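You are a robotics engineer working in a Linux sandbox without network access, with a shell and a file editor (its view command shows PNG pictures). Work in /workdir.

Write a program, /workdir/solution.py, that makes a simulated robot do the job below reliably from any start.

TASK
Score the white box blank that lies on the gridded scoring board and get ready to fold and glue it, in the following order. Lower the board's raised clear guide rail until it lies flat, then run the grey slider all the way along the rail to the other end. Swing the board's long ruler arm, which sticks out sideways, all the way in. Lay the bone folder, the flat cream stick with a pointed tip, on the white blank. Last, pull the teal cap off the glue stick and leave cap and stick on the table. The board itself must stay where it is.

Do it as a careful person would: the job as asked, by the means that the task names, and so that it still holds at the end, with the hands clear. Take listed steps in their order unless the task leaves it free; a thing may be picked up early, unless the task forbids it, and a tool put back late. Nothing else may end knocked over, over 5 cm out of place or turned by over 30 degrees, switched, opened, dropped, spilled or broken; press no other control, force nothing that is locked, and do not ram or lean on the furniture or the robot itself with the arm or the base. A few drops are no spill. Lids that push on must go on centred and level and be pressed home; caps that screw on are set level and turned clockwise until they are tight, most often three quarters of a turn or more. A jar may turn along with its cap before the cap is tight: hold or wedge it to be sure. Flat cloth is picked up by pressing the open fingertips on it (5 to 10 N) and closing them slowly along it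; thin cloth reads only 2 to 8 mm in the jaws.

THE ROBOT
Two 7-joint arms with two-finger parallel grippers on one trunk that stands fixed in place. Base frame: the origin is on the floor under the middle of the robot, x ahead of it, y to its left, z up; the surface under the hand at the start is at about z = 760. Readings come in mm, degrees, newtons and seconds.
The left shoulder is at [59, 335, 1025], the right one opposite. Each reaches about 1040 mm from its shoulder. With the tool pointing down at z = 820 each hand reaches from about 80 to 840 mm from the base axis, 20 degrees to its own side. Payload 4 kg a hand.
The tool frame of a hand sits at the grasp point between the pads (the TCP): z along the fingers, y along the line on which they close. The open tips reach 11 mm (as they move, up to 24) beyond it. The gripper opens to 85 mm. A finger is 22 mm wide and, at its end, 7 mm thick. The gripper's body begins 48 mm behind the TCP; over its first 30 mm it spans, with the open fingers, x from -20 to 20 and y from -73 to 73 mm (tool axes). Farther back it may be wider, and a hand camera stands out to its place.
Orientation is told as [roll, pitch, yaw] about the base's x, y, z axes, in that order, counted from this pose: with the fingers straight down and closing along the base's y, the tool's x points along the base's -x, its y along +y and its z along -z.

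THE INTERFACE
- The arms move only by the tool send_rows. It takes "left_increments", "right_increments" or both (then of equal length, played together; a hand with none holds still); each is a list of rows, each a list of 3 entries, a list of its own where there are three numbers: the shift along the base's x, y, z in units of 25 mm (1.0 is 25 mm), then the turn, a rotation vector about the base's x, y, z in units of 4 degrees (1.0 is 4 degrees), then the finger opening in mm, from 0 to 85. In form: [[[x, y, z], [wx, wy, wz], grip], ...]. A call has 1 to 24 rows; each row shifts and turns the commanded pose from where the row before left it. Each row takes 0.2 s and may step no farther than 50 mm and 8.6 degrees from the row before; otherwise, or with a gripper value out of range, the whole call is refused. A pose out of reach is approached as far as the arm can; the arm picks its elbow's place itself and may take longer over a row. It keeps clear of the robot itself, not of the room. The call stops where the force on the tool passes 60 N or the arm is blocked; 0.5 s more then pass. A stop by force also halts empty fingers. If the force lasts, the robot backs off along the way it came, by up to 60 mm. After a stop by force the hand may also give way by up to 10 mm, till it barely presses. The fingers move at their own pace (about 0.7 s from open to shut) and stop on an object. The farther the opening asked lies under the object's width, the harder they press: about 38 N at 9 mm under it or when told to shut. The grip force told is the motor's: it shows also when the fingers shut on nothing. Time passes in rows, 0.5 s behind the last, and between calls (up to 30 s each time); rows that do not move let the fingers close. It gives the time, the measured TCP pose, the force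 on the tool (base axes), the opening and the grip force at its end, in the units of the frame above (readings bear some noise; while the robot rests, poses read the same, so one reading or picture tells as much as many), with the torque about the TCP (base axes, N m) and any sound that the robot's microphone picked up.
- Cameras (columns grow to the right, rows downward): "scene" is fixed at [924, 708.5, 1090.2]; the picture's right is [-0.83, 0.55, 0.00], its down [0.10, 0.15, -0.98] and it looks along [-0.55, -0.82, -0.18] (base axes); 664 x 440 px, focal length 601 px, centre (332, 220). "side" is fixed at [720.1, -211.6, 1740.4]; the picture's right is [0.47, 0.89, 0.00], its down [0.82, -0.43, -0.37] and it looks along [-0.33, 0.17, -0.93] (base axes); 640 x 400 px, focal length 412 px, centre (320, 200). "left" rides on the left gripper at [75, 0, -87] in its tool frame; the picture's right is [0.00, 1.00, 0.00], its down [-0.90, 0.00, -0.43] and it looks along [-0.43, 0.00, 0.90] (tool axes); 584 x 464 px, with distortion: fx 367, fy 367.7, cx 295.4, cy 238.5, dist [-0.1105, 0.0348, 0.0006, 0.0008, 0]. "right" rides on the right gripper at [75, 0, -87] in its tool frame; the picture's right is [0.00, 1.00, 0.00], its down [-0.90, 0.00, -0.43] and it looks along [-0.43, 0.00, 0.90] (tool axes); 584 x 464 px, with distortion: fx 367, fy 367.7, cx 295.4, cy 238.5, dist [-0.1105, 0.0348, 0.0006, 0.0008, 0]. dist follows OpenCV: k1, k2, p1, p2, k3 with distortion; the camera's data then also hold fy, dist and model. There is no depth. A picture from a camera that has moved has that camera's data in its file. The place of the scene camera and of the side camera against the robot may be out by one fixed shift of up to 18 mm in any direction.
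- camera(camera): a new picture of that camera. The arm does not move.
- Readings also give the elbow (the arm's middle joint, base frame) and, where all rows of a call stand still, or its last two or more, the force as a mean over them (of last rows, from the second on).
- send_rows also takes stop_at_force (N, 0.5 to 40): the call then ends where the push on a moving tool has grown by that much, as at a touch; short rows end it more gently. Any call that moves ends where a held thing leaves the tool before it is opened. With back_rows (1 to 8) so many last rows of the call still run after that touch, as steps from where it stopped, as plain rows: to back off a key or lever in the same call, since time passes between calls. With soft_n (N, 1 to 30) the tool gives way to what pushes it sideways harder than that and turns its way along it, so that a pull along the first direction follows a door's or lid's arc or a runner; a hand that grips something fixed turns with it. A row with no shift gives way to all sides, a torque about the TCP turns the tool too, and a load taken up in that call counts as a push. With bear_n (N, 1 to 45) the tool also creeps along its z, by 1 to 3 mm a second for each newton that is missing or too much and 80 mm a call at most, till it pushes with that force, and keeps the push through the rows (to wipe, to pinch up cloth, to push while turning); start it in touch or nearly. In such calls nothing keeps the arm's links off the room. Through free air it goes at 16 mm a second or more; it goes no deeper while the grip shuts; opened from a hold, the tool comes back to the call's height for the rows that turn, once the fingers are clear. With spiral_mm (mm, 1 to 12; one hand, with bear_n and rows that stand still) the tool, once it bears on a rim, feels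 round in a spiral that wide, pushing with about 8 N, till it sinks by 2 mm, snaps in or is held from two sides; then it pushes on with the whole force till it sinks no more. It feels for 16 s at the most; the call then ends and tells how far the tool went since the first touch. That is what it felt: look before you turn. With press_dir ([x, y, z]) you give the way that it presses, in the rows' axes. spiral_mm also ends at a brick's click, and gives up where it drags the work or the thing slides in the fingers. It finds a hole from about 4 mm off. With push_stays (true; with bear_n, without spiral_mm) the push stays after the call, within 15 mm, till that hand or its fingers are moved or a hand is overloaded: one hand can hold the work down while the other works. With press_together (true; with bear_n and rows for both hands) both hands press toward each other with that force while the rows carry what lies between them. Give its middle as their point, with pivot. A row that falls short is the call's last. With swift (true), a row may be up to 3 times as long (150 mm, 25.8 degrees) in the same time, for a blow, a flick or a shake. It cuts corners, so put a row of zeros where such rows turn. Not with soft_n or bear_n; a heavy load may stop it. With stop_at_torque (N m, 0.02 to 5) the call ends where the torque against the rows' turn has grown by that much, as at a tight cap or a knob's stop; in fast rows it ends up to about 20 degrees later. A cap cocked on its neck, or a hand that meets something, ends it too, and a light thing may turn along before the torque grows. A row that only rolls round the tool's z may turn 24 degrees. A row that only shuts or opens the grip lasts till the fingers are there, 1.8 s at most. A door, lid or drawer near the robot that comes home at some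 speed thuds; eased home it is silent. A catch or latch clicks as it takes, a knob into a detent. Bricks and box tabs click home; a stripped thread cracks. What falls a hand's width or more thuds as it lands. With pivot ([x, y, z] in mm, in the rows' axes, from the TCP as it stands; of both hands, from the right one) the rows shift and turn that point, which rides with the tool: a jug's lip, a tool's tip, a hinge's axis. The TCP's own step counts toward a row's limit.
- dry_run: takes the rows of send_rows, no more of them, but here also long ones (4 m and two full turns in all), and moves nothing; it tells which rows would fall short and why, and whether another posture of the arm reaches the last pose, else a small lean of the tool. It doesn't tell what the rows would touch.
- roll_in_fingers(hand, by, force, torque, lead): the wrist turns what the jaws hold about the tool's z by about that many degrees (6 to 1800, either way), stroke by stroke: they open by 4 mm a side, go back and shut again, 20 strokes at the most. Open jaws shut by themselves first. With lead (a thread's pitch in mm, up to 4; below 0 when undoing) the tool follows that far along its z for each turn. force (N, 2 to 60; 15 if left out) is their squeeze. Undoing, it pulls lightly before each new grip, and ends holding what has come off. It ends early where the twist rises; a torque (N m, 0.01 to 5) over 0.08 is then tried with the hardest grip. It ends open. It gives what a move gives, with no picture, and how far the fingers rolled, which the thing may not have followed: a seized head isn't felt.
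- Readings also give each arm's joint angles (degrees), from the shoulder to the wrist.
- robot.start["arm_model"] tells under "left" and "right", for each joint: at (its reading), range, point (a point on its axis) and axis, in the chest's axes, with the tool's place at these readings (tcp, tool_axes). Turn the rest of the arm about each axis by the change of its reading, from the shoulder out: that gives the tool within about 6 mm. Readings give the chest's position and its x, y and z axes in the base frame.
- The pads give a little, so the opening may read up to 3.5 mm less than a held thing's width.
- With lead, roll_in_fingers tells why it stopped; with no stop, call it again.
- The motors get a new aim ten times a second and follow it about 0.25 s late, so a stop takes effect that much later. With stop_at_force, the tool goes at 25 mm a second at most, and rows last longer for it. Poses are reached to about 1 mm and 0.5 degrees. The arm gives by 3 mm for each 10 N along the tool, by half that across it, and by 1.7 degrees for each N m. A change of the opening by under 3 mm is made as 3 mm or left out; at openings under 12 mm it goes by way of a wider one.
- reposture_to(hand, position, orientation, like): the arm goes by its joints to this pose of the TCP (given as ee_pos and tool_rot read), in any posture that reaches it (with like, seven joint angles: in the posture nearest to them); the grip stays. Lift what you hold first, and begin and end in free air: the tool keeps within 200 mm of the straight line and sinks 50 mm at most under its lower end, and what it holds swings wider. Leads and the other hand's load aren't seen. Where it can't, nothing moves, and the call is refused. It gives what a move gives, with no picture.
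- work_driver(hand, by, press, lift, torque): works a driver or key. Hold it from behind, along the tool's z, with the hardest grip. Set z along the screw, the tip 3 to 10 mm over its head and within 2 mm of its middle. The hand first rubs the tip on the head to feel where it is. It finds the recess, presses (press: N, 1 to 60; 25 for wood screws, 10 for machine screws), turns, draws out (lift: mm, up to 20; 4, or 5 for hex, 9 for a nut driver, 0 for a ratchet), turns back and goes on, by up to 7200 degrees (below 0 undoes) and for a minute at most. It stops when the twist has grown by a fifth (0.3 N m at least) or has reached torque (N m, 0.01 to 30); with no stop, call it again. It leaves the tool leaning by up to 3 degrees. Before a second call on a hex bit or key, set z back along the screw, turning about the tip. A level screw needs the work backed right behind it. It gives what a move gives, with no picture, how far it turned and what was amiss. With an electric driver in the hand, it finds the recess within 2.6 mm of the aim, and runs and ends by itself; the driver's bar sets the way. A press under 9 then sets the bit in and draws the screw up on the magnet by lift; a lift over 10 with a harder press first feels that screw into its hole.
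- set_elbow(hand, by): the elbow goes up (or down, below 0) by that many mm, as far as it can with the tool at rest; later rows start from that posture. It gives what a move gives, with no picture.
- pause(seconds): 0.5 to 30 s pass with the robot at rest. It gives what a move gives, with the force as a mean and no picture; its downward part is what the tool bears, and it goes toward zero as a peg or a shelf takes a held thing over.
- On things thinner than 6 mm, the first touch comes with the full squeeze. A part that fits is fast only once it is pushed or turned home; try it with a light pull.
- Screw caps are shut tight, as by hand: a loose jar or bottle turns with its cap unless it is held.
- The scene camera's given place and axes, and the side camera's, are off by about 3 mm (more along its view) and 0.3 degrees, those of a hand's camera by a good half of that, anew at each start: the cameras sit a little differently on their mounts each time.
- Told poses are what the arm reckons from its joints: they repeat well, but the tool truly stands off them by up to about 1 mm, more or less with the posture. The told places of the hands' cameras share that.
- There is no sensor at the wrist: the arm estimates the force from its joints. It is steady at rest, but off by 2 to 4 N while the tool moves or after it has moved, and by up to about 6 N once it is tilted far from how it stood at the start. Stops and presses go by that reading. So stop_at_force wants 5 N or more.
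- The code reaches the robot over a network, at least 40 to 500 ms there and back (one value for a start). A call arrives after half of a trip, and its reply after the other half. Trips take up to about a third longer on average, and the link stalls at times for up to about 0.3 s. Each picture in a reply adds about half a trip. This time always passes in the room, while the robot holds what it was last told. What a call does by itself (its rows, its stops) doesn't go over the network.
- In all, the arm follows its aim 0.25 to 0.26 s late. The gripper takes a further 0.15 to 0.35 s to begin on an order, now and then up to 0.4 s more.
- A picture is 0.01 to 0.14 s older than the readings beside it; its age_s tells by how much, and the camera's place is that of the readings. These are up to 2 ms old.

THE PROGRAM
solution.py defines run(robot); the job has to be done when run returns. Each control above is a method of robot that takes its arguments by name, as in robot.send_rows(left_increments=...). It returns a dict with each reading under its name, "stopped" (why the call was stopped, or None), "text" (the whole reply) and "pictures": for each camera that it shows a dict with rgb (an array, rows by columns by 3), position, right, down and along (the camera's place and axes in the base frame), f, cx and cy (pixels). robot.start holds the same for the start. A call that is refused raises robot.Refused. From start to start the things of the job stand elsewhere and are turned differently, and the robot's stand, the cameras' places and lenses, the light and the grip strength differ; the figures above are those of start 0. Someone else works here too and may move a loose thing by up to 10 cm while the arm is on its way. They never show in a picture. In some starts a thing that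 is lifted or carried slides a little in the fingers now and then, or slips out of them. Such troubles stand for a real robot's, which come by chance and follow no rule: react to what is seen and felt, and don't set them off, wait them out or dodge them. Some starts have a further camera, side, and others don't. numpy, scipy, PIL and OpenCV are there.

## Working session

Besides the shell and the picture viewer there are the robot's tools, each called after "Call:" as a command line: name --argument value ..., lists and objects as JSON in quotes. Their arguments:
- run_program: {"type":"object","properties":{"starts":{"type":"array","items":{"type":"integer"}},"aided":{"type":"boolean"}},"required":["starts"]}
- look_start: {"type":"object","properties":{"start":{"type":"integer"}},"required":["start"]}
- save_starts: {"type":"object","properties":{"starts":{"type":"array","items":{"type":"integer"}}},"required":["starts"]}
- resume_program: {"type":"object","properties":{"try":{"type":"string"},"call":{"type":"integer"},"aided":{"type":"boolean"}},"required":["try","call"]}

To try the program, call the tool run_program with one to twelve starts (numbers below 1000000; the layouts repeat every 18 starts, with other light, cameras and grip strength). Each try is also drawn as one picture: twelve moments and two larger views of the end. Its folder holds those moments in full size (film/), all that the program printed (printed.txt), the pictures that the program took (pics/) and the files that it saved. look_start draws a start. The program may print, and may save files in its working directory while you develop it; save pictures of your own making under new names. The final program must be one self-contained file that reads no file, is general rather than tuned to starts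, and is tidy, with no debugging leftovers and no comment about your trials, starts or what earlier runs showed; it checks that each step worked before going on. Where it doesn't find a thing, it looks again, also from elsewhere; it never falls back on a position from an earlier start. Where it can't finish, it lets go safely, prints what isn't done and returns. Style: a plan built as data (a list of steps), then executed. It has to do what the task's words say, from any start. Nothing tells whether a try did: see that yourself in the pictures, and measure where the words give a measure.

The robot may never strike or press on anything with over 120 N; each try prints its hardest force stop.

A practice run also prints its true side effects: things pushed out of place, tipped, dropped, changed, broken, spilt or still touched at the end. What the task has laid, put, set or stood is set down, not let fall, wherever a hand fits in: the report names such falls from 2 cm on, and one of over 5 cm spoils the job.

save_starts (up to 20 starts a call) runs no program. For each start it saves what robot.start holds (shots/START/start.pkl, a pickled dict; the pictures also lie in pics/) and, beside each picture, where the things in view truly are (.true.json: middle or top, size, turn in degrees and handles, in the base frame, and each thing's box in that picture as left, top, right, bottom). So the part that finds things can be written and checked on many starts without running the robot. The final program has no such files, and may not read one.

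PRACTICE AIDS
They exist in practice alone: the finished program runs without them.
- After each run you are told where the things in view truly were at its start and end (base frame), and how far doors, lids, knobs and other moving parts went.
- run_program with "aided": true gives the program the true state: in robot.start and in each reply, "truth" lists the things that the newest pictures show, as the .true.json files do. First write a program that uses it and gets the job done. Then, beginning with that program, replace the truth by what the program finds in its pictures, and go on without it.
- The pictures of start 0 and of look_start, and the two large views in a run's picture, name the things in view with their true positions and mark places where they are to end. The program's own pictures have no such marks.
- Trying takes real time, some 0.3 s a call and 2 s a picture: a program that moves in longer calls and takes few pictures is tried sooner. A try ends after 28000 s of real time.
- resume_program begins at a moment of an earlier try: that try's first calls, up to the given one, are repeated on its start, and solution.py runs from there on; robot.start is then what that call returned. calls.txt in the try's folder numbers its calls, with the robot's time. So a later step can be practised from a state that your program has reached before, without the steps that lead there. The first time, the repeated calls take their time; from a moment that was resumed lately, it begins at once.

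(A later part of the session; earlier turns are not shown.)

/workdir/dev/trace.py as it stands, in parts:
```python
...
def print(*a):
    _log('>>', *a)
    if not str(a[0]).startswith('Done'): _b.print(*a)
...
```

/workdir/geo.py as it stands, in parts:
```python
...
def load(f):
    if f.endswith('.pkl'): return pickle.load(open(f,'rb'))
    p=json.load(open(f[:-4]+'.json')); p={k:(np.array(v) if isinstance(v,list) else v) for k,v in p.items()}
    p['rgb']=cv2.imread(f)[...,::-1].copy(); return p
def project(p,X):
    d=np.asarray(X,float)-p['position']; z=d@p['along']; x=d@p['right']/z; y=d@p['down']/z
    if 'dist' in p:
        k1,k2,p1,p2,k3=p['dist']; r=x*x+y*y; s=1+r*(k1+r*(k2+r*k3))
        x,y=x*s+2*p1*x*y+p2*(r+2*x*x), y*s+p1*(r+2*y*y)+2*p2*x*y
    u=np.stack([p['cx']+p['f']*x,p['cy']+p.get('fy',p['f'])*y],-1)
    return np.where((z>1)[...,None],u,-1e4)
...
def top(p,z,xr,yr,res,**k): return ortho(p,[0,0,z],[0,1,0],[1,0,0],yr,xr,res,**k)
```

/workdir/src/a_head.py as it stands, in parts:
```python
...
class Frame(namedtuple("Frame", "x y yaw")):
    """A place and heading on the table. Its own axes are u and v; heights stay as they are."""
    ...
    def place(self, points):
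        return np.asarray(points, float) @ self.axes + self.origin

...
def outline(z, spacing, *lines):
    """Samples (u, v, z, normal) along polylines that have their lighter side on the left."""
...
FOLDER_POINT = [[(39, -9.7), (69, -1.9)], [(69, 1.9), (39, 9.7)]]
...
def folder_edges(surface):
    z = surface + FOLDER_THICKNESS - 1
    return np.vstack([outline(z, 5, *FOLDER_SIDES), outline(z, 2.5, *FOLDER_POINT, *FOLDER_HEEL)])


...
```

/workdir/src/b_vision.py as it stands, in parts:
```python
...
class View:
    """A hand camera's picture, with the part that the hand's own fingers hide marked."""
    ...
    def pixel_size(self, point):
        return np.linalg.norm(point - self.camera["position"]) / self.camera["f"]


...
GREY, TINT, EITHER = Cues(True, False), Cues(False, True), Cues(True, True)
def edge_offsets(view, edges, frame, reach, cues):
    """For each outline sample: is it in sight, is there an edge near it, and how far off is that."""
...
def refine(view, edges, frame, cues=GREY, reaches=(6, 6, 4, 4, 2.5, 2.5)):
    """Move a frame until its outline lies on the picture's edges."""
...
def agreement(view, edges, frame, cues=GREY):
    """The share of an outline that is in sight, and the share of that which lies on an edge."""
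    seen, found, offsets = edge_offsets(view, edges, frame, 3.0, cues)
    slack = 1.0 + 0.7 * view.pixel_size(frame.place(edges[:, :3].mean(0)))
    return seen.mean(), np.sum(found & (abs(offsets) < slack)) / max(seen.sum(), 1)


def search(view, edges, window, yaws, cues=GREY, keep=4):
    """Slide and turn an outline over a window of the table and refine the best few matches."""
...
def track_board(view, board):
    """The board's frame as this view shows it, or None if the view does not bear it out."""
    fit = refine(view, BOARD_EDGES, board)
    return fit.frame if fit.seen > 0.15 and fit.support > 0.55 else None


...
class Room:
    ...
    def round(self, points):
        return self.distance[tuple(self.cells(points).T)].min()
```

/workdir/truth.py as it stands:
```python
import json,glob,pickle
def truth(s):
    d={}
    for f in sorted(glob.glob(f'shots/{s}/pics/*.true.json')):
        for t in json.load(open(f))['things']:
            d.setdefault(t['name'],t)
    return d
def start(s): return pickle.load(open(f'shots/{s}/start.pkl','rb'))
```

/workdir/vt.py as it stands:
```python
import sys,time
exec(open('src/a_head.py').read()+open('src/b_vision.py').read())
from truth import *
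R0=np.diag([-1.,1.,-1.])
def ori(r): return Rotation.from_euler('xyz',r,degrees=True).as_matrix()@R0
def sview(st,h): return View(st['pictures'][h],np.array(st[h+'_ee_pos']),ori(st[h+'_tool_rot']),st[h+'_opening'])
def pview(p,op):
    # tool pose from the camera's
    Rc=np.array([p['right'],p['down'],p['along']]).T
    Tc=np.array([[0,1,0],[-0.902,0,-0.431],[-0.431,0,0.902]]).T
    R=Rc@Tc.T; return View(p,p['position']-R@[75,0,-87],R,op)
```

Call:
run_program --starts '[101,102,103,104,105,106,107,109]' --aided true

```text
start 101: the program ran to its end; ended at 360 s after 218 calls; force stops 0; side effects: none; picture: runs/010_start101/film.png
truly, at the start (base frame, mm): clear guide rail middle [552.0, 115.0, 813.0], turned to 91.0 degrees (shut 0.0, open 92.0); scoring slider middle [708.0, 120.0, 823.0], slid to 0.0 (shut 0.0, open 305.0); swing-out ruler middle [404.0, -195.0, 773.0], turned to 0.0 degrees (shut 88.0, open 0.0); bone folder middle [516.0, -268.0, 763.0], turned 37.0 degrees; white box blank middle [560.0, 20.0, 779.0], its own corners [[451.0, 78.0, 779.0], [453.0, -43.0, 779.0], [669.0, -38.0, 779.0], [667.0, 82.0, 779.0]], 100% lying open; glue stick middle [485.0, 280.0, 801.0], turned -90.0 degrees; glue stick cap middle [485.0, 280.0, 839.0], turned -90.0 degrees; scoring board middle [550.0, 0.0, 774.0], turned -90.0 degrees; scoring button middle [708.0, 127.0, 822.0], slid to -0.0 (shut 0.0, open 2.0); grid sheet middle [748.0, -49.0, 760.0], its own corners [[608.0, 167.0, 760.0], [608.0, -265.0, 760.0], [888.0, -265.0, 760.0], [888.0, 167.0, 760.0]], 100% lying open; orange box blank middle [715.0, 335.0, 760.0], its own corners [[610.0, 401.0, 761.0], [604.0, 280.0, 761.0], [820.0, 269.0, 761.0], [826.0, 389.0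, 761.0]], 100% lying open; folded paper slip middle [767.0, -351.0, 769.0], its own corners [[724.0, -332.0, 762.0], [759.0, -398.0, 762.0], [761.0, -397.0, 763.0], [726.0, -331.0, 763.0]], 52% lying open; folded scrap paper middle [763.0, -362.0, 763.0], its own corners [[704.0, -339.0, 760.0], [756.0, -425.0, 760.0], [756.0, -424.0, 761.0], [705.0, -339.0, 761.0]], 51% lying open; paper offcut middle [755.0, -371.0, 760.0], its own corners [[691.0, -366.0, 760.0], [729.0, -430.0, 760.0], [819.0, -376.0, 760.0], [781.0, -312.0, 760.0]], 100% lying open; pulpboard coaster middle [635.0, -490.0, 761.0], turned -88.0 degrees
truly, at the end (base frame, mm): clear guide rail middle [550.0, 88.0, 783.0], turned to -0.0 degrees (shut 0.0, open 92.0); scoring slider middle [402.0, 78.0, 787.0], slid to 305.0 (shut 0.0, open 305.0); swing-out ruler middle [403.0, -196.0, 773.0], turned to -0.0 degrees (shut 88.0, open 0.0); bone folder middle [516.0, -268.0, 763.0], turned 37.0 degrees; white box blank middle [559.0, 20.0, 779.0], its own corners [[449.0, 78.0, 779.0], [452.0, -43.0, 779.0], [668.0, -38.0, 779.0], [665.0, 83.0, 779.0]], 100% lying open; glue stick middle [485.0, 280.0, 801.0], turned -90.0 degrees; glue stick cap middle [485.0, 280.0, 839.0], turned -90.0 degrees; pulpboard coaster middle [635.0, -490.0, 761.0], turned -88.0 degrees; paper offcut middle [755.0, -371.0, 760.0], its own corners [[691.0, -366.0, 760.0], [729.0, -430.0, 760.0], [819.0, -376.0, 760.0], [781.0, -312.0, 760.0]], 100% lying open; folded paper slip middle [767.0, -351.0, 769.0], its own corners [[724.0, -332.0, 762.0], [759.0, -398.0, 762.0], [761.0, -397.0, 763.0], [726.0, -331.0, 763.0]], 52% lying open; folded scrap paper middle [763.0, -362.0, 763.0], its own corners [[704.0, -339.0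, 760.0], [756.0, -425.0, 760.0], [756.0, -424.0, 761.0], [705.0, -339.0, 761.0]], 51% lying open; rubber stamp middle [722.0, -505.0, 773.0], turned -81.0 degrees; scored card base middle [710.0, 495.0, 760.0], its own corners [[600.0, 561.0, 761.0], [605.0, 421.0, 761.0], [820.0, 429.0, 761.0], [816.0, 568.0, 761.0]], 100% lying open; orange box blank middle [715.0, 335.0, 760.0], its own corners [[610.0, 401.0, 761.0], [604.0, 280.0, 761.0], [820.0, 269.0, 761.0], [826.0, 389.0, 761.0]], 100% lying open; rubber stamp middle [707.0, -588.0, 773.0], turned -111.0 degrees; scoring button middle [402.0, 78.0, 795.0], slid to -0.0 (shut 0.0, open 2.0)
truly, parts that move: clear guide rail turns from 0 (shut) to 92 (open) degrees: 91 at the start, -0 to 91 on the way, -0 at the end; scoring slider slides from 0 (shut) to 305 (open) mm: 0 at the start, 0 to 305 on the way, 305 at the end; swing-out ruler turns from 88 (shut) to 0 (open) degrees: 0 at the start, 0 to 0 on the way, -0 at the end; scoring button slides from 0 (shut) to 2 (open) mm: -0 at the start, -0 to -0 on the way, -0 at the end; orange ink pad lid turns from 0 (shut) to 150 (open) degrees: -0 at the start, -0 to -0 on the way, -0 at the end
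clear the ruler's way: the bone folder does not lie still
clear the ruler's way: the bone folder does not lie still
clear the ruler's way: the bone folder does not lie still
clear the ruler's way: the bone folder does not lie still
clear the ruler's way: the bone folder does not lie still
Not done: clear the ruler's way; swing the ruler in; lay the bone folder on the blank; pull the cap off the glue stick; take the hands away

start 102: the program ran to its end; ended at 239 s after 97 calls; force stops 0; side effects: none; picture: runs/010_start102/film.png
truly, at the start (base frame, mm): clear guide rail middle [602.0, 65.0, 813.0], turned to 91.0 degrees (shut 0.0, open 92.0); scoring slider middle [758.0, 70.0, 823.0], slid to 0.0 (shut 0.0, open 305.0); swing-out ruler middle [454.0, -246.0, 773.0], turned to 0.0 degrees (shut 88.0, open 0.0); bone folder middle [620.0, -375.0, 763.0], turned -104.0 degrees; white box blank middle [610.0, -30.0, 779.0], its own corners [[501.0, 28.0, 779.0], [503.0, -93.0, 779.0], [719.0, -88.0, 779.0], [717.0, 32.0, 779.0]], 100% lying open; glue stick middle [535.0, 230.0, 801.0], turned -90.0 degrees; glue stick cap middle [535.0, 230.0, 839.0], turned -90.0 degrees; scoring board middle [600.0, -50.0, 774.0], turned -90.0 degrees; scoring button middle [758.0, 77.0, 822.0], slid to -0.0 (shut 0.0, open 2.0)
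truly, at the end (base frame, mm): clear guide rail middle [600.0, 38.0, 783.0], turned to -0.0 degrees (shut 0.0, open 92.0); scoring slider middle [452.0, 28.0, 787.0], slid to 305.0 (shut 0.0, open 305.0); swing-out ruler middle [541.0, -163.0, 773.0], turned to 88.0 degrees (shut 88.0, open 0.0); bone folder middle [607.0, -38.0, 782.0], turned -179.0 degrees; white box blank middle [609.0, -30.0, 779.0], its own corners [[500.0, 28.0, 779.0], [502.0, -92.0, 779.0], [718.0, -88.0, 779.0], [716.0, 33.0, 779.0]], 100% lying open; glue stick middle [535.0, 230.0, 801.0], turned -90.0 degrees; glue stick cap middle [535.0, 230.0, 839.0], turned -90.0 degrees; scoring button middle [452.0, 28.0, 795.0], slid to -0.0 (shut 0.0, open 2.0); scoring board middle [599.0, -50.0, 774.0], turned -90.0 degrees; orange box blank middle [765.0, 285.0, 760.0], its own corners [[660.0, 351.0, 761.0], [654.0, 230.0, 761.0], [870.0, 219.0, 761.0], [876.0, 339.0, 761.0]], 100% lying open; scored card base middle [760.0, 445.0, 760.0], its own corners [[650.0, 511.0, 761.0], [655.0, 371.0, 761.0], [870.0, 379.0, 761.0], [866.0, 518.0, 761.0]], 100% lying open; grid sheet middle [798.0, -99.0, 760.0], its own corners [[658.0, 117.0, 760.0], [658.0, -315.0, 760.0], [938.0, -315.0, 760.0], [937.0, 117.0, 760.0]], 100% lying open
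truly, parts that move: clear guide rail turns from 0 (shut) to 92 (open) degrees: 91 at the start, -0 to 91 on the way, -0 at the end; scoring slider slides from 0 (shut) to 305 (open) mm: 0 at the start, 0 to 305 on the way, 305 at the end; swing-out ruler turns from 88 (shut) to 0 (open) degrees: 0 at the start, 0 to 88 on the way, 88 at the end; scoring button slides from 0 (shut) to 2 (open) mm: -0 at the start, -0 to -0 on the way, -0 at the end; punch ram slides from 0 (shut) to 11 (open) mm: -0 at the start, -0 to -0 on the way, -0 at the end; punch lever turns from 0 (shut) to 8 (open) degrees: -0 at the start, -0 to -0 on the way, -0 at the end; orange ink pad lid turns from 0 (shut) to 150 (open) degrees: -0 at the start, -0 to -0 on the way, -0 at the end
run the slider to the other end: the left hand did not get there: the pose is out of reach
pull the cap off the glue stick: the right hand did not get there: the pose is out of reach
pull the cap off the glue stick: the right hand did not get there: the pose is out of reach
pull the cap off the glue stick: the right hand did not get there: the pose is out of reach
pull the cap off the glue stick: the right hand did not get there: the pose is out of reach
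pull the cap off the glue stick: the right hand did not get there: the pose is out of reach
pull the cap off the glue stick: the right hand did not get there: the pose is out of reach
Not done: pull the cap off the glue stick; take the hands away

start 103: the program ran to its end; ended at 201 s after 100 calls; force stops 0; side effects: none; picture: runs/010_start103/film.png
truly, at the start (base frame, mm): clear guide rail middle [552.0, 115.0, 813.0], turned to 91.0 degrees (shut 0.0, open 92.0); scoring slider middle [708.0, 120.0, 823.0], slid to 0.0 (shut 0.0, open 305.0); swing-out ruler middle [404.0, -195.0, 773.0], turned to 0.0 degrees (shut 88.0, open 0.0); bone folder middle [517.0, -396.0, 763.0], turned -8.0 degrees; white box blank middle [560.0, 20.0, 779.0], its own corners [[451.0, 78.0, 779.0], [453.0, -42.0, 779.0], [669.0, -38.0, 779.0], [667.0, 83.0, 779.0]], 100% lying open; glue stick middle [485.0, 280.0, 801.0], turned -90.0 degrees; glue stick cap middle [485.0, 280.0, 839.0], turned -90.0 degrees; scoring board middle [550.0, 0.0, 774.0], turned -90.0 degrees; scoring button middle [708.0, 128.0, 822.0], slid to -0.0 (shut 0.0, open 2.0); grid sheet middle [748.0, -49.0, 760.0], its own corners [[608.0, 167.0, 760.0], [608.0, -265.0, 760.0], [888.0, -265.0, 760.0], [888.0, 167.0, 760.0]], 100% lying open; folded paper slip middle [767.0, -351.0, 769.0], its own corners [[724.0, -331.0, 762.0], [759.0, -398.0, 762.0], [761.0, -397.0, 763.0], [726.0, -331.0, 763.0]], 52% lying open; paper offcut middle [755.0, -371.0, 760.0], its own corners [[691.0, -366.0, 760.0], [729.0, -430.0, 760.0], [819.0, -376.0, 760.0], [781.0, -312.0, 760.0]], 100% lying open; folded scrap paper middle [764.0, -362.0, 763.0], its own corners [[704.0,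 -339.0, 760.0], [756.0, -425.0, 760.0], [756.0, -424.0, 761.0], [705.0, -339.0, 761.0]], 51% lying open; pulpboard coaster middle [635.0, -490.0, 761.0], turned -88.0 degrees
truly, at the end (base frame, mm): clear guide rail middle [552.0, 88.0, 783.0], turned to -0.0 degrees (shut 0.0, open 92.0); scoring slider middle [403.0, 78.0, 787.0], slid to 305.0 (shut 0.0, open 305.0); swing-out ruler middle [492.0, -112.0, 773.0], turned to 88.0 degrees (shut 88.0, open 0.0); bone folder middle [553.0, 12.0, 782.0], turned 2.0 degrees; white box blank middle [560.0, 20.0, 779.0], its own corners [[451.0, 78.0, 779.0], [454.0, -42.0, 779.0], [670.0, -37.0, 779.0], [667.0, 83.0, 779.0]], 100% lying open; glue stick middle [485.0, 280.0, 801.0], turned -90.0 degrees; glue stick cap middle [542.0, 321.0, 773.0], turned -90.0 degrees; pulpboard coaster middle [635.0, -490.0, 761.0], turned -88.0 degrees; note card middle [632.0, -635.0, 760.0], its own corners [[597.0, -570.0, 760.0], [591.0, -696.0, 760.0], [667.0, -700.0, 760.0], [673.0, -574.0, 760.0]], 100% lying open; scored card base middle [710.0, 495.0, 760.0], its own corners [[600.0, 561.0, 761.0], [605.0, 421.0, 761.0], [820.0, 429.0, 761.0], [815.0, 569.0, 761.0]], 100% lying open; rubber stamp middle [722.0, -505.0, 773.0], turned -81.0 degrees; orange box blank middle [715.0, 335.0, 760.0], its own corners [[610.0, 401.0, 761.0], [604.0, 280.0, 761.0], [820.0, 269.0, 761.0], [826.0, 390.0, 761.0]], 100% lying open; rubber stamp middle [707.0, -588.0, 773.0], turned -111.0 degrees; scoring button middle [403.0, 78.0, 795.0], slid to -0.0 (shut 0.0, open 2.0); paper offcut middle [755.0, -371.0, 760.0], its own corners [[691.0, -366.0, 760.0], [729.0, -430.0, 760.0], [819.0, -376.0, 760.0], [781.0, -312.0, 760.0]],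 100% lying open; folded scrap paper middle [764.0, -362.0, 763.0], its own corners [[704.0, -339.0, 760.0], [756.0, -425.0, 760.0], [756.0, -424.0, 761.0], [705.0, -339.0, 761.0]], 51% lying open
truly, parts that move: clear guide rail turns from 0 (shut) to 92 (open) degrees: 91 at the start, -0 to 91 on the way, -0 at the end; scoring slider slides from 0 (shut) to 305 (open) mm: 0 at the start, 0 to 305 on the way, 305 at the end; swing-out ruler turns from 88 (shut) to 0 (open) degrees: 0 at the start, 0 to 88 on the way, 88 at the end; scoring button slides from 0 (shut) to 2 (open) mm: -0 at the start, -0 to -0 on the way, -0 at the end; punch ram slides from 0 (shut) to 11 (open) mm: -0 at the start, -0 to -0 on the way, -0 at the end; orange ink pad lid turns from 0 (shut) to 150 (open) degrees: -0 at the start, -0 to -0 on the way, -0 at the end; punch lever turns from 0 (shut) to 8 (open) degrees: -0 at the start, -0 to -0 on the way, -0 at the end

start 104: the program ran to its end; ended at 184 s after 86 calls; force stops 0; side effects: none; picture: runs/010_start104/film.png
truly, at the start (base frame, mm): clear guide rail middle [552.0, 165.0, 813.0], turned to 91.0 degrees (shut 0.0, open 92.0); scoring slider middle [708.0, 170.0, 823.0], slid to 0.0 (shut 0.0, open 305.0); swing-out ruler middle [404.0, -145.0, 773.0], turned to 0.0 degrees (shut 88.0, open 0.0); bone folder middle [537.0, -314.0, 763.0], turned 112.0 degrees; white box blank middle [560.0, 70.0, 779.0], its own corners [[451.0, 128.0, 779.0], [453.0, 7.0, 779.0], [669.0, 12.0, 779.0], [667.0, 132.0, 779.0]], 100% lying open; glue stick middle [485.0, 330.0, 801.0], turned -90.0 degrees; glue stick cap middle [485.0, 330.0, 839.0], turned -90.0 degrees; scoring button middle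 [708.0, 177.0, 822.0], slid to -0.0 (shut 0.0, open 2.0); scoring board middle [550.0, 50.0, 774.0], turned -90.0 degrees; orange box blank middle [715.0, 385.0, 760.0], its own corners [[610.0, 451.0, 761.0], [604.0, 330.0, 761.0], [820.0, 319.0, 761.0], [826.0, 439.0, 761.0]], 100% lying open
truly, at the end (base frame, mm): clear guide rail middle [552.0, 137.0, 783.0], turned to -0.0 degrees (shut 0.0, open 92.0); scoring slider middle [405.0, 128.0, 787.0], slid to 303.5 (shut 0.0, open 305.0); swing-out ruler middle [492.0, -63.0, 773.0], turned to 88.0 degrees (shut 88.0, open 0.0); bone folder middle [567.0, 61.0, 782.0], turned -178.0 degrees; white box blank middle [560.0, 70.0, 779.0], its own corners [[451.0, 128.0, 779.0], [453.0, 7.0, 779.0], [669.0, 12.0, 779.0], [667.0, 132.0, 779.0]], 100% lying open; glue stick middle [486.0, 329.0, 801.0], turned -90.0 degrees; glue stick cap middle [541.0, 374.0, 773.0], turned -90.0 degrees; pulpboard coaster middle [635.0, -440.0, 761.0], turned -88.0 degrees; note card middle [632.0, -585.0, 760.0], its own corners [[597.0, -520.0, 760.0], [590.0, -647.0, 760.0], [667.0, -651.0, 760.0], [673.0, -524.0, 760.0]], 100% lying open; scoring button middle [405.0, 128.0, 795.0], slid to -0.0 (shut 0.0, open 2.0); rubber stamp middle [722.0, -455.0, 773.0], turned -81.0 degrees; rubber stamp middle [707.0, -538.0, 773.0], turned -111.0 degrees; orange box blank middle [715.0, 385.0, 760.0], its own corners [[610.0, 451.0, 761.0], [604.0, 330.0, 761.0], [820.0, 319.0, 761.0], [826.0, 439.0, 761.0]], 100% lying open; scored card base middle [710.0, 545.0, 760.0], its own corners [[600.0, 611.0, 761.0], [605.0, 471.0, 761.0], [820.0, 479.0, 761.0], [816.0, 618.0, 761.0]], 100% lying open; paper offcut middle [755.0, -321.0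, 760.0], its own corners [[691.0, -316.0, 760.0], [729.0, -380.0, 760.0], [819.0, -326.0, 760.0], [781.0, -262.0, 760.0]], 100% lying open; rubber stamp middle [728.0, -635.0, 773.0], turned -62.0 degrees
truly, parts that move: clear guide rail turns from 0 (shut) to 92 (open) degrees: 91 at the start, -0 to 91 on the way, -0 at the end; scoring slider slides from 0 (shut) to 305 (open) mm: 0 at the start, 0 to 303.5 on the way, 303.5 at the end; swing-out ruler turns from 88 (shut) to 0 (open) degrees: 0 at the start, 0 to 88 on the way, 88 at the end; scoring button slides from 0 (shut) to 2 (open) mm: -0 at the start, -0 to -0 on the way, -0 at the end; punch lever turns from 0 (shut) to 8 (open) degrees: -0 at the start, -0 to -0 on the way, -0 at the end; orange ink pad lid turns from 0 (shut) to 150 (open) degrees: -0 at the start, -0 to -0 on the way, -0 at the end

start 105: the program ran to its end; ended at 241 s after 103 calls; force stops 0; side effects: none; picture: runs/010_start105/film.png
truly, at the start (base frame, mm): clear guide rail middle [602.0, 65.0, 813.0], turned to 91.0 degrees (shut 0.0, open 92.0); scoring slider middle [758.0, 70.0, 823.0], slid to 0.0 (shut 0.0, open 305.0); swing-out ruler middle [454.0, -245.0, 773.0], turned to 0.0 degrees (shut 88.0, open 0.0); bone folder middle [576.0, -473.0, 763.0], turned 94.0 degrees; white box blank middle [610.0, -30.0, 779.0], its own corners [[501.0, 28.0, 779.0], [503.0, -93.0, 779.0], [719.0, -88.0, 779.0], [717.0, 32.0, 779.0]], 100% lying open; glue stick middle [535.0, 230.0, 801.0], turned -90.0 degrees; glue stick cap middle [535.0, 230.0, 839.0], turned -90.0 degrees; scoring button middle [758.0, 77.0, 822.0], slid to -0.0 (shut 0.0, open 2.0); scoring board middle [600.0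, -50.0, 774.0], turned -90.0 degrees; orange box blank middle [765.0, 285.0, 760.0], its own corners [[660.0, 351.0, 761.0], [654.0, 230.0, 761.0], [870.0, 219.0, 761.0], [876.0, 339.0, 761.0]], 100% lying open; scored card base middle [760.0, 445.0, 760.0], its own corners [[650.0, 511.0, 761.0], [655.0, 371.0, 761.0], [870.0, 379.0, 761.0], [866.0, 518.0, 761.0]], 100% lying open
truly, at the end (base frame, mm): clear guide rail middle [602.0, 37.0, 783.0], turned to -0.0 degrees (shut 0.0, open 92.0); scoring slider middle [453.0, 28.0, 787.0], slid to 305.0 (shut 0.0, open 305.0); swing-out ruler middle [542.0, -163.0, 773.0], turned to 88.0 degrees (shut 88.0, open 0.0); bone folder middle [611.0, -37.0, 782.0], turned -179.0 degrees; white box blank middle [611.0, -29.0, 779.0], its own corners [[502.0, 29.0, 779.0], [504.0, -92.0, 779.0], [720.0, -88.0, 779.0], [718.0, 33.0, 779.0]], 100% lying open; glue stick middle [535.0, 230.0, 801.0], turned -90.0 degrees; glue stick cap middle [535.0, 230.0, 839.0], turned -90.0 degrees; scoring button middle [453.0, 28.0, 795.0], slid to -0.0 (shut 0.0, open 2.0); scoring board middle [600.0, -50.0, 774.0], turned -90.0 degrees; orange box blank middle [765.0, 285.0, 760.0], its own corners [[660.0, 351.0, 761.0], [654.0, 230.0, 761.0], [870.0, 219.0, 761.0], [876.0, 339.0, 761.0]], 100% lying open; scored card base middle [760.0, 445.0, 760.0], its own corners [[650.0, 511.0, 761.0], [655.0, 371.0, 761.0], [870.0, 379.0, 761.0], [866.0, 518.0, 761.0]], 100% lying open; grid sheet middle [798.0, -99.0, 760.0], its own corners [[658.0, 117.0, 760.0], [658.0, -315.0, 760.0], [938.0, -315.0, 760.0], [938.0, 117.0, 760.0]], 100% lying open
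truly, parts that move: clear guide rail turns from 0 (shut) to 92 (open) degrees: 91 at the start, -0 to 91 on the way, -0 at the end; scoring slider slides from 0 (shut) to 305 (open) mm: 0 at the start, 0 to 305 on the way, 305 at the end; swing-out ruler turns from 88 (shut) to 0 (open) degrees: 0 at the start, 0 to 88 on the way, 88 at the end; scoring button slides from 0 (shut) to 2 (open) mm: -0 at the start, -0 to -0 on the way, -0 at the end; punch ram slides from 0 (shut) to 11 (open) mm: -0 at the start, -0 to -0 on the way, -0 at the end; punch lever turns from 0 (shut) to 8 (open) degrees: -0 at the start, -0 to -0 on the way, -0 at the end; orange ink pad lid turns from 0 (shut) to 150 (open) degrees: -0 at the start, -0 to -0 on the way, -0 at the end
pull the cap off the glue stick: the right hand did not get there: the pose is out of reach
pull the cap off the glue stick: the right hand did not get there: the pose is out of reach
pull the cap off the glue stick: the right hand did not get there: the pose is out of reach
pull the cap off the glue stick: the right hand did not get there: the pose is out of reach
pull the cap off the glue stick: the right hand did not get there: the pose is out of reach
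pull the cap off the glue stick: the right hand did not get there: the pose is out of reach
Not done: pull the cap off the glue stick; take the hands away

start 106: the program ran to its end; ended at 252 s after 120 calls; force stops 0; side effects: none; picture: runs/010_start106/film.png
truly, at the start (base frame, mm): clear guide rail middle [552.0, 115.0, 813.0], turned to 91.0 degrees (shut 0.0, open 92.0); scoring slider middle [708.0, 120.0, 823.0], slid to 0.0 (shut 0.0, open 305.0); swing-out ruler middle [404.0, -195.0, 773.0], turned to 0.0 degrees (shut 88.0, open 0.0); bone folder middle [475.0, -316.0, 763.0], turned 161.0 degrees; white box blank middle [560.0, 20.0, 779.0], its own corners [[451.0, 78.0, 779.0], [453.0, -43.0, 779.0], [669.0, -38.0, 779.0], [667.0, 82.0, 779.0]], 100% lying open; glue stick middle [485.0, 280.0, 801.0], turned -90.0 degrees; glue stick cap middle [485.0, 280.0, 839.0], turned -90.0 degrees; scoring board middle [550.0, 0.0, 774.0], turned -90.0 degrees; scoring button middle [708.0, 127.0, 822.0], slid to -0.0 (shut 0.0, open 2.0)
truly, at the end (base frame, mm): clear guide rail middle [552.0, 87.0, 782.0], turned to -0.0 degrees (shut 0.0, open 92.0); scoring slider middle [403.0, 78.0, 787.0], slid to 305.0 (shut 0.0, open 305.0); swing-out ruler middle [492.0, -113.0, 773.0], turned to 88.0 degrees (shut 88.0, open 0.0); bone folder middle [558.0, 10.0, 782.0], turned -179.0 degrees; white box blank middle [560.0, 20.0, 779.0], its own corners [[451.0, 78.0, 779.0], [454.0, -43.0, 779.0], [669.0, -38.0, 779.0], [667.0, 83.0, 779.0]], 100% lying open; glue stick middle [485.0, 280.0, 801.0], turned -90.0 degrees; glue stick cap middle [542.0, 325.0, 773.0], turned -90.0 degrees; pulpboard coaster middle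 [635.0, -490.0, 761.0], turned -88.0 degrees; note card middle [632.0, -635.0, 760.0], its own corners [[597.0, -570.0, 760.0], [590.0, -697.0, 760.0], [667.0, -701.0, 760.0], [673.0, -574.0, 760.0]], 100% lying open; scored card base middle [710.0, 495.0, 760.0], its own corners [[600.0, 561.0, 761.0], [605.0, 421.0, 761.0], [820.0, 429.0, 761.0], [816.0, 568.0, 761.0]], 100% lying open; rubber stamp middle [722.0, -505.0, 773.0], turned -81.0 degrees; orange box blank middle [715.0, 335.0, 760.0], its own corners [[610.0, 401.0, 761.0], [604.0, 280.0, 761.0], [820.0, 269.0, 761.0], [826.0, 389.0, 761.0]], 100% lying open; rubber stamp middle [707.0, -588.0, 773.0], turned -111.0 degrees; scoring button middle [403.0, 78.0, 795.0], slid to -0.0 (shut 0.0, open 2.0); paper offcut middle [755.0, -371.0, 760.0], its own corners [[691.0, -366.0, 760.0], [729.0, -430.0, 760.0], [819.0, -376.0, 760.0], [781.0, -312.0, 760.0]], 100% lying open; folded scrap paper middle [763.0, -362.0, 763.0], its own corners [[704.0, -339.0, 760.0], [756.0, -425.0, 760.0], [756.0, -424.0, 761.0], [705.0, -339.0, 761.0]], 51% lying open
truly, parts that move: clear guide rail turns from 0 (shut) to 92 (open) degrees: 91 at the start, -0 to 91 on the way, -0 at the end; scoring slider slides from 0 (shut) to 305 (open) mm: 0 at the start, 0 to 305 on the way, 305 at the end; swing-out ruler turns from 88 (shut) to 0 (open) degrees: 0 at the start, 0 to 88 on the way, 88 at the end; scoring button slides from 0 (shut) to 2 (open) mm: -0 at the start, -0 to -0 on the way, -0 at the end; punch lever turns from 0 (shut) to 8 (open) degrees: -0 at the start, -0 to -0 on the way, -0 at the end; orange ink pad lid turns from 0 (shut) to 150 (open) degrees: -0 at the start, -0 to -0 on the way, -0 at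 the end

start 107: the program ran to its end; ended at 216 s after 110 calls; force stops 0; side effects: none; picture: runs/010_start107/film.png
truly, at the start (base frame, mm): clear guide rail middle [552.0, 115.0, 813.0], turned to 91.0 degrees (shut 0.0, open 92.0); scoring slider middle [708.0, 120.0, 823.0], slid to 0.0 (shut 0.0, open 305.0); swing-out ruler middle [404.0, -195.0, 773.0], turned to 0.0 degrees (shut 88.0, open 0.0); bone folder middle [561.0, -276.0, 763.0], turned 112.0 degrees; white box blank middle [560.0, 20.0, 779.0], its own corners [[451.0, 78.0, 779.0], [453.0, -42.0, 779.0], [669.0, -38.0, 779.0], [667.0, 83.0, 779.0]], 100% lying open; glue stick middle [485.0, 280.0, 801.0], turned -90.0 degrees; glue stick cap middle [485.0, 280.0, 839.0], turned -90.0 degrees; scoring button middle [708.0, 128.0, 822.0], slid to -0.0 (shut 0.0, open 2.0); scoring board middle [550.0, 0.0, 774.0], turned -90.0 degrees; orange box blank middle [715.0, 335.0, 760.0], its own corners [[610.0, 401.0, 761.0], [604.0, 280.0, 761.0], [820.0, 269.0, 761.0], [826.0, 390.0, 761.0]], 100% lying open
truly, at the end (base frame, mm): clear guide rail middle [550.0, 88.0, 783.0], turned to -0.0 degrees (shut 0.0, open 92.0); scoring slider middle [401.0, 78.0, 787.0], slid to 305.0 (shut 0.0, open 305.0); swing-out ruler middle [491.0, -112.0, 773.0], turned to 88.0 degrees (shut 88.0, open 0.0); bone folder middle [563.0, 13.0, 782.0], turned -179.0 degrees; white box blank middle [557.0, 20.0, 779.0], its own corners [[447.0, 77.0, 779.0], [451.0, -44.0, 779.0], [667.0, -37.0, 779.0], [663.0, 83.0, 779.0]], 100% lying open; glue stick middle [484.0, 281.0, 801.0], turned -90.0 degrees; glue stick cap middle [541.0, 322.0, 773.0], turned -90.0 degrees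; pulpboard coaster middle [635.0, -490.0, 761.0], turned -88.0 degrees; note card middle [632.0, -635.0, 760.0], its own corners [[597.0, -570.0, 760.0], [591.0, -696.0, 760.0], [667.0, -700.0, 760.0], [673.0, -574.0, 760.0]], 100% lying open; scored card base middle [710.0, 495.0, 760.0], its own corners [[600.0, 561.0, 761.0], [605.0, 421.0, 761.0], [820.0, 429.0, 761.0], [815.0, 569.0, 761.0]], 100% lying open; rubber stamp middle [722.0, -505.0, 773.0], turned -81.0 degrees; orange box blank middle [715.0, 335.0, 760.0], its own corners [[610.0, 401.0, 761.0], [604.0, 280.0, 761.0], [820.0, 269.0, 761.0], [826.0, 390.0, 761.0]], 100% lying open; rubber stamp middle [707.0, -588.0, 773.0], turned -111.0 degrees; scoring button middle [401.0, 78.0, 795.0], slid to -0.0 (shut 0.0, open 2.0); paper offcut middle [755.0, -371.0, 760.0], its own corners [[691.0, -366.0, 760.0], [729.0, -430.0, 760.0], [819.0, -376.0, 760.0], [781.0, -312.0, 760.0]], 100% lying open; folded scrap paper middle [764.0, -362.0, 763.0], its own corners [[704.0, -339.0, 760.0], [756.0, -425.0, 760.0], [756.0, -424.0, 761.0], [705.0, -339.0, 761.0]], 51% lying open
truly, parts that move: clear guide rail turns from 0 (shut) to 92 (open) degrees: 91 at the start, -0 to 91 on the way, -0 at the end; scoring slider slides from 0 (shut) to 305 (open) mm: 0 at the start, 0 to 305 on the way, 305 at the end; swing-out ruler turns from 88 (shut) to 0 (open) degrees: 0 at the start, 0 to 88 on the way, 88 at the end; scoring button slides from 0 (shut) to 2 (open) mm: -0 at the start, -0 to -0 on the way, -0 at the end; punch lever turns from 0 (shut) to 8 (open) degrees: -0 at the start, -0 to -0 on the way, -0 at the end; orange ink pad lid turns from 0 (shut) to 150 (open) degrees: -0 at the start,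 -0 to -0 on the way, -0 at the end

start 109: the program ran to its end; ended at 185 s after 84 calls; force stops 0; side effects: none; picture: runs/010_start109/film.png
truly, at the start (base frame, mm): clear guide rail middle [552.0, 115.0, 813.0], turned to 91.0 degrees (shut 0.0, open 92.0); scoring slider middle [708.0, 120.0, 823.0], slid to 0.0 (shut 0.0, open 305.0); swing-out ruler middle [404.0, -195.0, 773.0], turned to 0.0 degrees (shut 88.0, open 0.0); bone folder middle [570.0, -363.0, 763.0], turned 63.0 degrees; white box blank middle [560.0, 20.0, 779.0], its own corners [[451.0, 78.0, 779.0], [453.0, -43.0, 779.0], [669.0, -38.0, 779.0], [667.0, 82.0, 779.0]], 100% lying open; glue stick middle [485.0, 280.0, 801.0], turned -90.0 degrees; glue stick cap middle [485.0, 280.0, 839.0], turned -90.0 degrees; scoring board middle [550.0, 0.0, 774.0], turned -90.0 degrees; scoring button middle [708.0, 127.0, 822.0], slid to -0.0 (shut 0.0, open 2.0); orange box blank middle [715.0, 335.0, 760.0], its own corners [[610.0, 401.0, 761.0], [604.0, 280.0, 761.0], [820.0, 269.0, 761.0], [826.0, 389.0, 761.0]], 100% lying open; grid sheet middle [748.0, -49.0, 760.0], its own corners [[608.0, 167.0, 760.0], [608.0, -265.0, 760.0], [888.0, -265.0, 760.0], [888.0, 167.0, 760.0]], 100% lying open; folded paper slip middle [767.0, -351.0, 769.0], its own corners [[724.0, -332.0, 762.0], [759.0, -398.0, 762.0], [761.0, -397.0, 763.0], [726.0, -331.0, 763.0]], 52% lying open; paper offcut middle [755.0, -371.0, 760.0], its own corners [[691.0, -366.0, 760.0], [729.0, -430.0, 760.0], [819.0, -376.0, 760.0], [781.0, -312.0, 760.0]], 100% lying open; folded scrap paper middle [763.0, -362.0, 763.0], its own corners [[704.0, -339.0, 760.0], [756.0, -425.0, 760.0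], [756.0, -424.0, 761.0], [705.0, -339.0, 761.0]], 51% lying open; pulpboard coaster middle [635.0, -490.0, 761.0], turned -88.0 degrees; scored card base middle [710.0, 495.0, 760.0], its own corners [[600.0, 561.0, 761.0], [605.0, 421.0, 761.0], [820.0, 429.0, 761.0], [816.0, 568.0, 761.0]], 100% lying open
truly, at the end (base frame, mm): clear guide rail middle [552.0, 87.0, 783.0], turned to -0.0 degrees (shut 0.0, open 92.0); scoring slider middle [405.0, 78.0, 787.0], slid to 303.7 (shut 0.0, open 305.0); swing-out ruler middle [492.0, -113.0, 773.0], turned to 88.0 degrees (shut 88.0, open 0.0); bone folder middle [560.0, 9.0, 782.0], turned 1.0 degrees; white box blank middle [560.0, 20.0, 779.0], its own corners [[451.0, 78.0, 779.0], [454.0, -42.0, 779.0], [669.0, -38.0, 779.0], [667.0, 83.0, 779.0]], 100% lying open; glue stick middle [484.0, 280.0, 801.0], turned -90.0 degrees; glue stick cap middle [542.0, 321.0, 773.0], turned -90.0 degrees; pulpboard coaster middle [635.0, -490.0, 761.0], turned -88.0 degrees; note card middle [632.0, -635.0, 760.0], its own corners [[597.0, -570.0, 760.0], [590.0, -697.0, 760.0], [667.0, -701.0, 760.0], [673.0, -574.0, 760.0]], 100% lying open; scored card base middle [710.0, 495.0, 760.0], its own corners [[600.0, 561.0, 761.0], [605.0, 421.0, 761.0], [820.0, 429.0, 761.0], [816.0, 568.0, 761.0]], 100% lying open; rubber stamp middle [722.0, -505.0, 773.0], turned -81.0 degrees; orange box blank middle [715.0, 335.0, 760.0], its own corners [[610.0, 401.0, 761.0], [604.0, 280.0, 761.0], [820.0, 269.0, 761.0], [826.0, 389.0, 761.0]], 100% lying open; rubber stamp middle [707.0, -588.0, 773.0], turned -111.0 degrees; scoring button middle [405.0, 78.0, 795.0], slid to -0.0 (shut 0.0, open 2.0); paper offcut middle [755.0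, -371.0, 760.0], its own corners [[691.0, -366.0, 760.0], [729.0, -430.0, 760.0], [819.0, -376.0, 760.0], [781.0, -312.0, 760.0]], 100% lying open; folded scrap paper middle [763.0, -362.0, 763.0], its own corners [[704.0, -339.0, 760.0], [756.0, -425.0, 760.0], [756.0, -424.0, 761.0], [705.0, -339.0, 761.0]], 51% lying open
truly, parts that move: clear guide rail turns from 0 (shut) to 92 (open) degrees: 91 at the start, -0 to 91 on the way, -0 at the end; scoring slider slides from 0 (shut) to 305 (open) mm: 0 at the start, 0 to 303.7 on the way, 303.7 at the end; swing-out ruler turns from 88 (shut) to 0 (open) degrees: 0 at the start, 0 to 88 on the way, 88 at the end; scoring button slides from 0 (shut) to 2 (open) mm: -0 at the start, -0 to -0 on the way, -0 at the end; punch ram slides from 0 (shut) to 11 (open) mm: -0 at the start, -0 to -0 on the way, -0 at the end; orange ink pad lid turns from 0 (shut) to 150 (open) degrees: -0 at the start, -0 to -0 on the way, -0 at the end; punch lever turns from 0 (shut) to 8 (open) degrees: -0 at the start, -0 to -0 on the way, -0 at the end
```

```bash
cd /workdir; grep -A1 "view" runs/010_start101/log.txt | grep -v "^--" | sed 's/|stick.*|board/|board/; s/|slider.*//' | cut -c1-130 | sed -n 9,30p; echo; grep -B3 ">> run the slider" runs/010_start102/log.txt | cut -c1-420;  grep -m1 -B4 ">> pull the cap" runs/010_start102/log.txt | cut -c1-420; grep -m1 -B4 ">> pull the cap" runs/010_start105/log.txt | cut -c1-420; for s in 103 106 107; do echo $s; grep -E "find_slider|find_ruler|>>|stopped in" runs/010_start$s/log.txt | grep -v TOUCH | cut -c1-150 | tr '\n' ';' | sed 's/  */ /g; s/([0-9.]*s)//g'; echo; done
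```

```text
  view05 right |folder [516, -268, 763] 37.0 |board [549, 0, 774] -90.0 
     track_board -> F(550.0,2.8,0.1) (0.1s)
  view06 right |folder [516, -268, 763] 37.0 |stick [485, 280, 801] -90.0 |cap [485, 280, 839] -90.0 
     find_folder -> (F(519.7,-262.3,37.4),760.00) (2.4s)
  view07 right |folder [516, -268, 763] 37.0 |stick [485, 280, 801] -90.0 |cap [485, 280, 839] -90.0 
  [85.6] right n=9  -> [516.3, -265.8, 895.6] yaw -142.8 lean -0.0 op 85.2 F [0.9, 1.2, 1.5] J7 21.8  []
  view08 right |folder [516, -268, 763] 37.0 |board [549, 0, 774] -90.0 
     find_folder -> None (0.9s)
  view09 right |folder [516, -268, 763] 37.0 |board [549, 0, 774] -90.0 
     find_folder -> None (1.5s)
  view10 right |folder [516, -268, 763] 37.0 |board [549, 0, 774] -90.0 
     find_folder -> None (1.0s)
  view11 right |folder [516, -268, 763] 37.0 |stick [485, 280, 801] -90.0 |cap [485, 280, 839] -90.0 
     find_folder -> (F(516.5,-265.1,37.2),760.00) (2.2s)
  view12 right |folder [516, -268, 763] 37.0 |board [549, 0, 774] -90.0 
     find_folder -> None (1.0s)
  view13 right |folder [516, -268, 763] 37.0 |board [549, 0, 774] -90.0 
     find_folder -> (F(520.3,-262.3,37.4),760.00) (1.3s)
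  view14 right |folder [516, -268, 763] 37.0 |board [549, 0, 774] -90.0 
     find_folder -> None (0.9s)
  view15 right |folder [516, -268, 763] 37.0 |board [549, 0, 774] -90.0 
     find_folder -> (F(519.9,-262.6,37.5),760.00) (1.6s)

     find_slider -> 149.60 (0.1s)
>> Done: lower the guide rail
  [35.1] left n=17  -> [692.2, 20.8, 939.6] yaw 61.2 lean 6.7 op 0.0 F [-0.2, -1.0, -1.8] J7 92.4  ['left hand out of reach, approached as far as the arm can: row 5 (row 5: joint 4 at its end (1 is at the shoulder); short by 6.0 mm and 3.0 degrees)']
>> run the slider to the other end: the left hand did not get there: the pose is out of reach
     find_stick -> ([533.2, 229.6, 760.0],True,None) (0.2s)
     plan_uncapping -> (29.97,[593.8, 264.6, 760.0]) (0.1s)
  [175.0] left n=6  -> [533.1, 229.7, 945.3] yaw 210.4 lean -0.2 op 85.2 F [1.3, 0.3, 0.2] J7 1.3  []
  [178.3] right n=21  -> [451.8, -73.8, 957.5] yaw -22.1 lean 31.3 op 60.4 F [0.5, -1.5, -1.1] J7 63.2  ['right hand out of reach, approached as far as the arm can: row 11 (row 11: the arm would meet the other arm; short by 7.0 mm and 1.0 degrees)']
>> pull the cap off the glue stick: the right hand did not get there: the pose is out of reach
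     find_stick -> ([535.0, 229.8, 760.0],True,None) (0.2s)
     plan_uncapping -> (29.88,[595.7, 264.7, 760.0]) (0.1s)
  [178.7] left n=6  -> [534.7, 229.7, 944.9] yaw 210.2 lean -0.1 op 85.3 F [1.0, 0.8, 0.0] J7 1.4  []
  [181.9] right n=21  -> [453.1, -72.1, 956.5] yaw -22.0 lean 31.3 op 60.5 F [0.4, 0.4, -0.2] J7 62.3  ['right hand out of reach, approached as far as the arm can: row 11 (row 11: the arm would meet the other arm; short by 6.0 mm and 1.0 degrees)']
>> pull the cap off the glue stick: the right hand did not get there: the pose is out of reach
103
>> Done: find the scoring board; find_slider -> 156.00 ;>> Done: lower the guide rail; find_slider -> -141.80 ; find_slider -> -147.60 ;>> Done: run the slider to the other end; find_ruler -> -0.50 ;>> Done: clear the ruler's way; find_ruler -> 87.70 ;>> Done: swing the ruler in;>> Done: lay the bone folder on the blank;>> Done: pull the cap off the glue stick;>> Done: take the hands away;
106
>> Done: find the scoring board; find_slider -> 156.20 ;>> Done: lower the guide rail; find_slider -> -145.00 ; find_slider -> -145.80 ; find_slider -> -148.00 ;>> Done: run the slider to the other end; find_ruler -> -0.60 ;>> Done: clear the ruler's way; find_ruler -> 88.10 ;>> Done: swing the ruler in;>> Done: lay the bone folder on the blank;>> Done: pull the cap off the glue stick;>> Done: take the hands away;
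107
>> Done: find the scoring board; find_slider -> 156.00 ;>> Done: lower the guide rail; find_slider -> -143.00 ; find_slider -> -147.40 ;>> Done: run the slider to the other end; find_ruler -> -0.60 ;>> Done: clear the ruler's way; find_ruler -> 87.80 ;>> Done: swing the ruler in;>> Done: lay the bone folder on the blank;>> Done: pull the cap off the glue stick;>> Done: take the hands away;
```

```bash
cd /workdir && cat > vw.py <<'E'
from vt import *
import pickle
def V(run,i):
    a,T=pickle.load(open(f'runs/{run}/view{i:02d}.pkl','rb')); return View(*a),T
def draw(v,items,sc=1.0,mask=True):
    im=v.rgb.copy()
    if mask: im[v.clear==0]=im[v.clear==0]*0.7+[50,0,0]
    im=cv2.resize(np.uint8(np.clip(im[...,::-1],0,255)),None,fx=sc,fy=sc,interpolation=cv2.INTER_CUBIC)
    for edges,frame,cues in items:
        seen,found,off=edge_offsets(v,edges,frame,3.0,cues); slack=1.0+0.7*v.pixel_size(frame.place(edges[:,:3].mean(0)))
        for p,s,f,o in zip(v.project(frame.place(edges[:,:3])),seen,found,off):
            cv2.circle(im,tuple(np.int32((p+.5)*sc)),1,(255,0,0) if not s else (0,0,255) if not f else (0,160,0) if abs(o)<slack else (0,200,255),-1)
    return im
E
cat > t9.py <<'E'
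from vw import *
ims=[]
for i in (8,9):
    v,T=V('010_start101',i); q=T['bone folder']; e=folder_edges(760)
    f=refine(v,e,Frame(*q['centre'][:2],q['yaw']),EITHER); print(f)
    for g in search(v,e,(406,626,-378,-158),np.arange(0,360,4.),EITHER): print('   ',np.round(g.frame,1),g[1:],[round(agreement(v,outline(765,2.5,l),g.frame,EITHER)[1],2) for l in FOLDER_POINT])
    ims.append(draw(v,[(e,f.frame,EITHER)],1.3))
import geo
row=[]
for run,i,B,u in (('010_start102',2,Frame(600,-50,0),158),('010_start103',2,Frame(550,0,0),158),('010_start106',2,Frame(550,0,0),158),('010_start103',4,Frame(550,0,0),-147),('010_start107',4,Frame(548,0,0),-147)):
    v,T=V(run,i); b=track_board(v,B); c=b.place([u,77.5,0])
    row.append(geo.top(v.camera,790,(c[0]-30,c[0]+30),(c[1]-22,c[1]+23),0.15,grid=10)[:400,:300])
row=np.hstack(row); top=np.hstack(ims)[:,:row.shape[1]]
cv2.imwrite('v/m.png',np.vstack([top,row]))
E
python3 t9.py
```

```text
Fit(frame=Frame(x=np.float64(517.5718808881992), y=np.float64(-268.01141477019746), yaw=np.float64(36.92069875531539)), seen=np.float64(1.0), support=np.float64(0.8285714285714286))
    [ 517.7 -268.    36.6] (np.float64(1.0), np.float64(0.8)) [np.float64(1.0), np.float64(0.0)]
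    [ 430.4 -187.5  270.3] (np.float64(0.9857142857142858), np.float64(0.6956521739130435)) [np.float64(0.64), np.float64(0.33)]
    [ 432.9 -190.3   88.1] (np.float64(0.9857142857142858), np.float64(0.6376811594202898)) [np.float64(0.67), np.float64(0.67)]
    [ 502.3 -278.8  216.8] (np.float64(1.0), np.float64(0.5714285714285714)) [np.float64(0.08), np.float64(0.0)]
Fit(frame=Frame(x=np.float64(515.7837712014863), y=np.float64(-265.98479585523404), yaw=np.float64(37.327874533283435)), seen=np.float64(1.0), support=np.float64(0.9))
    [ 520.2 -262.6   37.4] (np.float64(1.0), np.float64(0.9142857142857143)) [np.float64(1.0), np.float64(1.0)]
    [ 500.6 -277.2  216.9] (np.float64(1.0), np.float64(0.5714285714285714)) [np.float64(0.08), np.float64(0.0)]
    [ 504.5 -273.8   39. ] (np.float64(1.0), np.float64(0.5428571428571428)) [np.float64(0.0), np.float64(0.25)]
    [ 525.  -258.4  212.2] (np.float64(1.0), np.float64(0.32857142857142857)) [np.float64(0.75), np.float64(0.0)]
```

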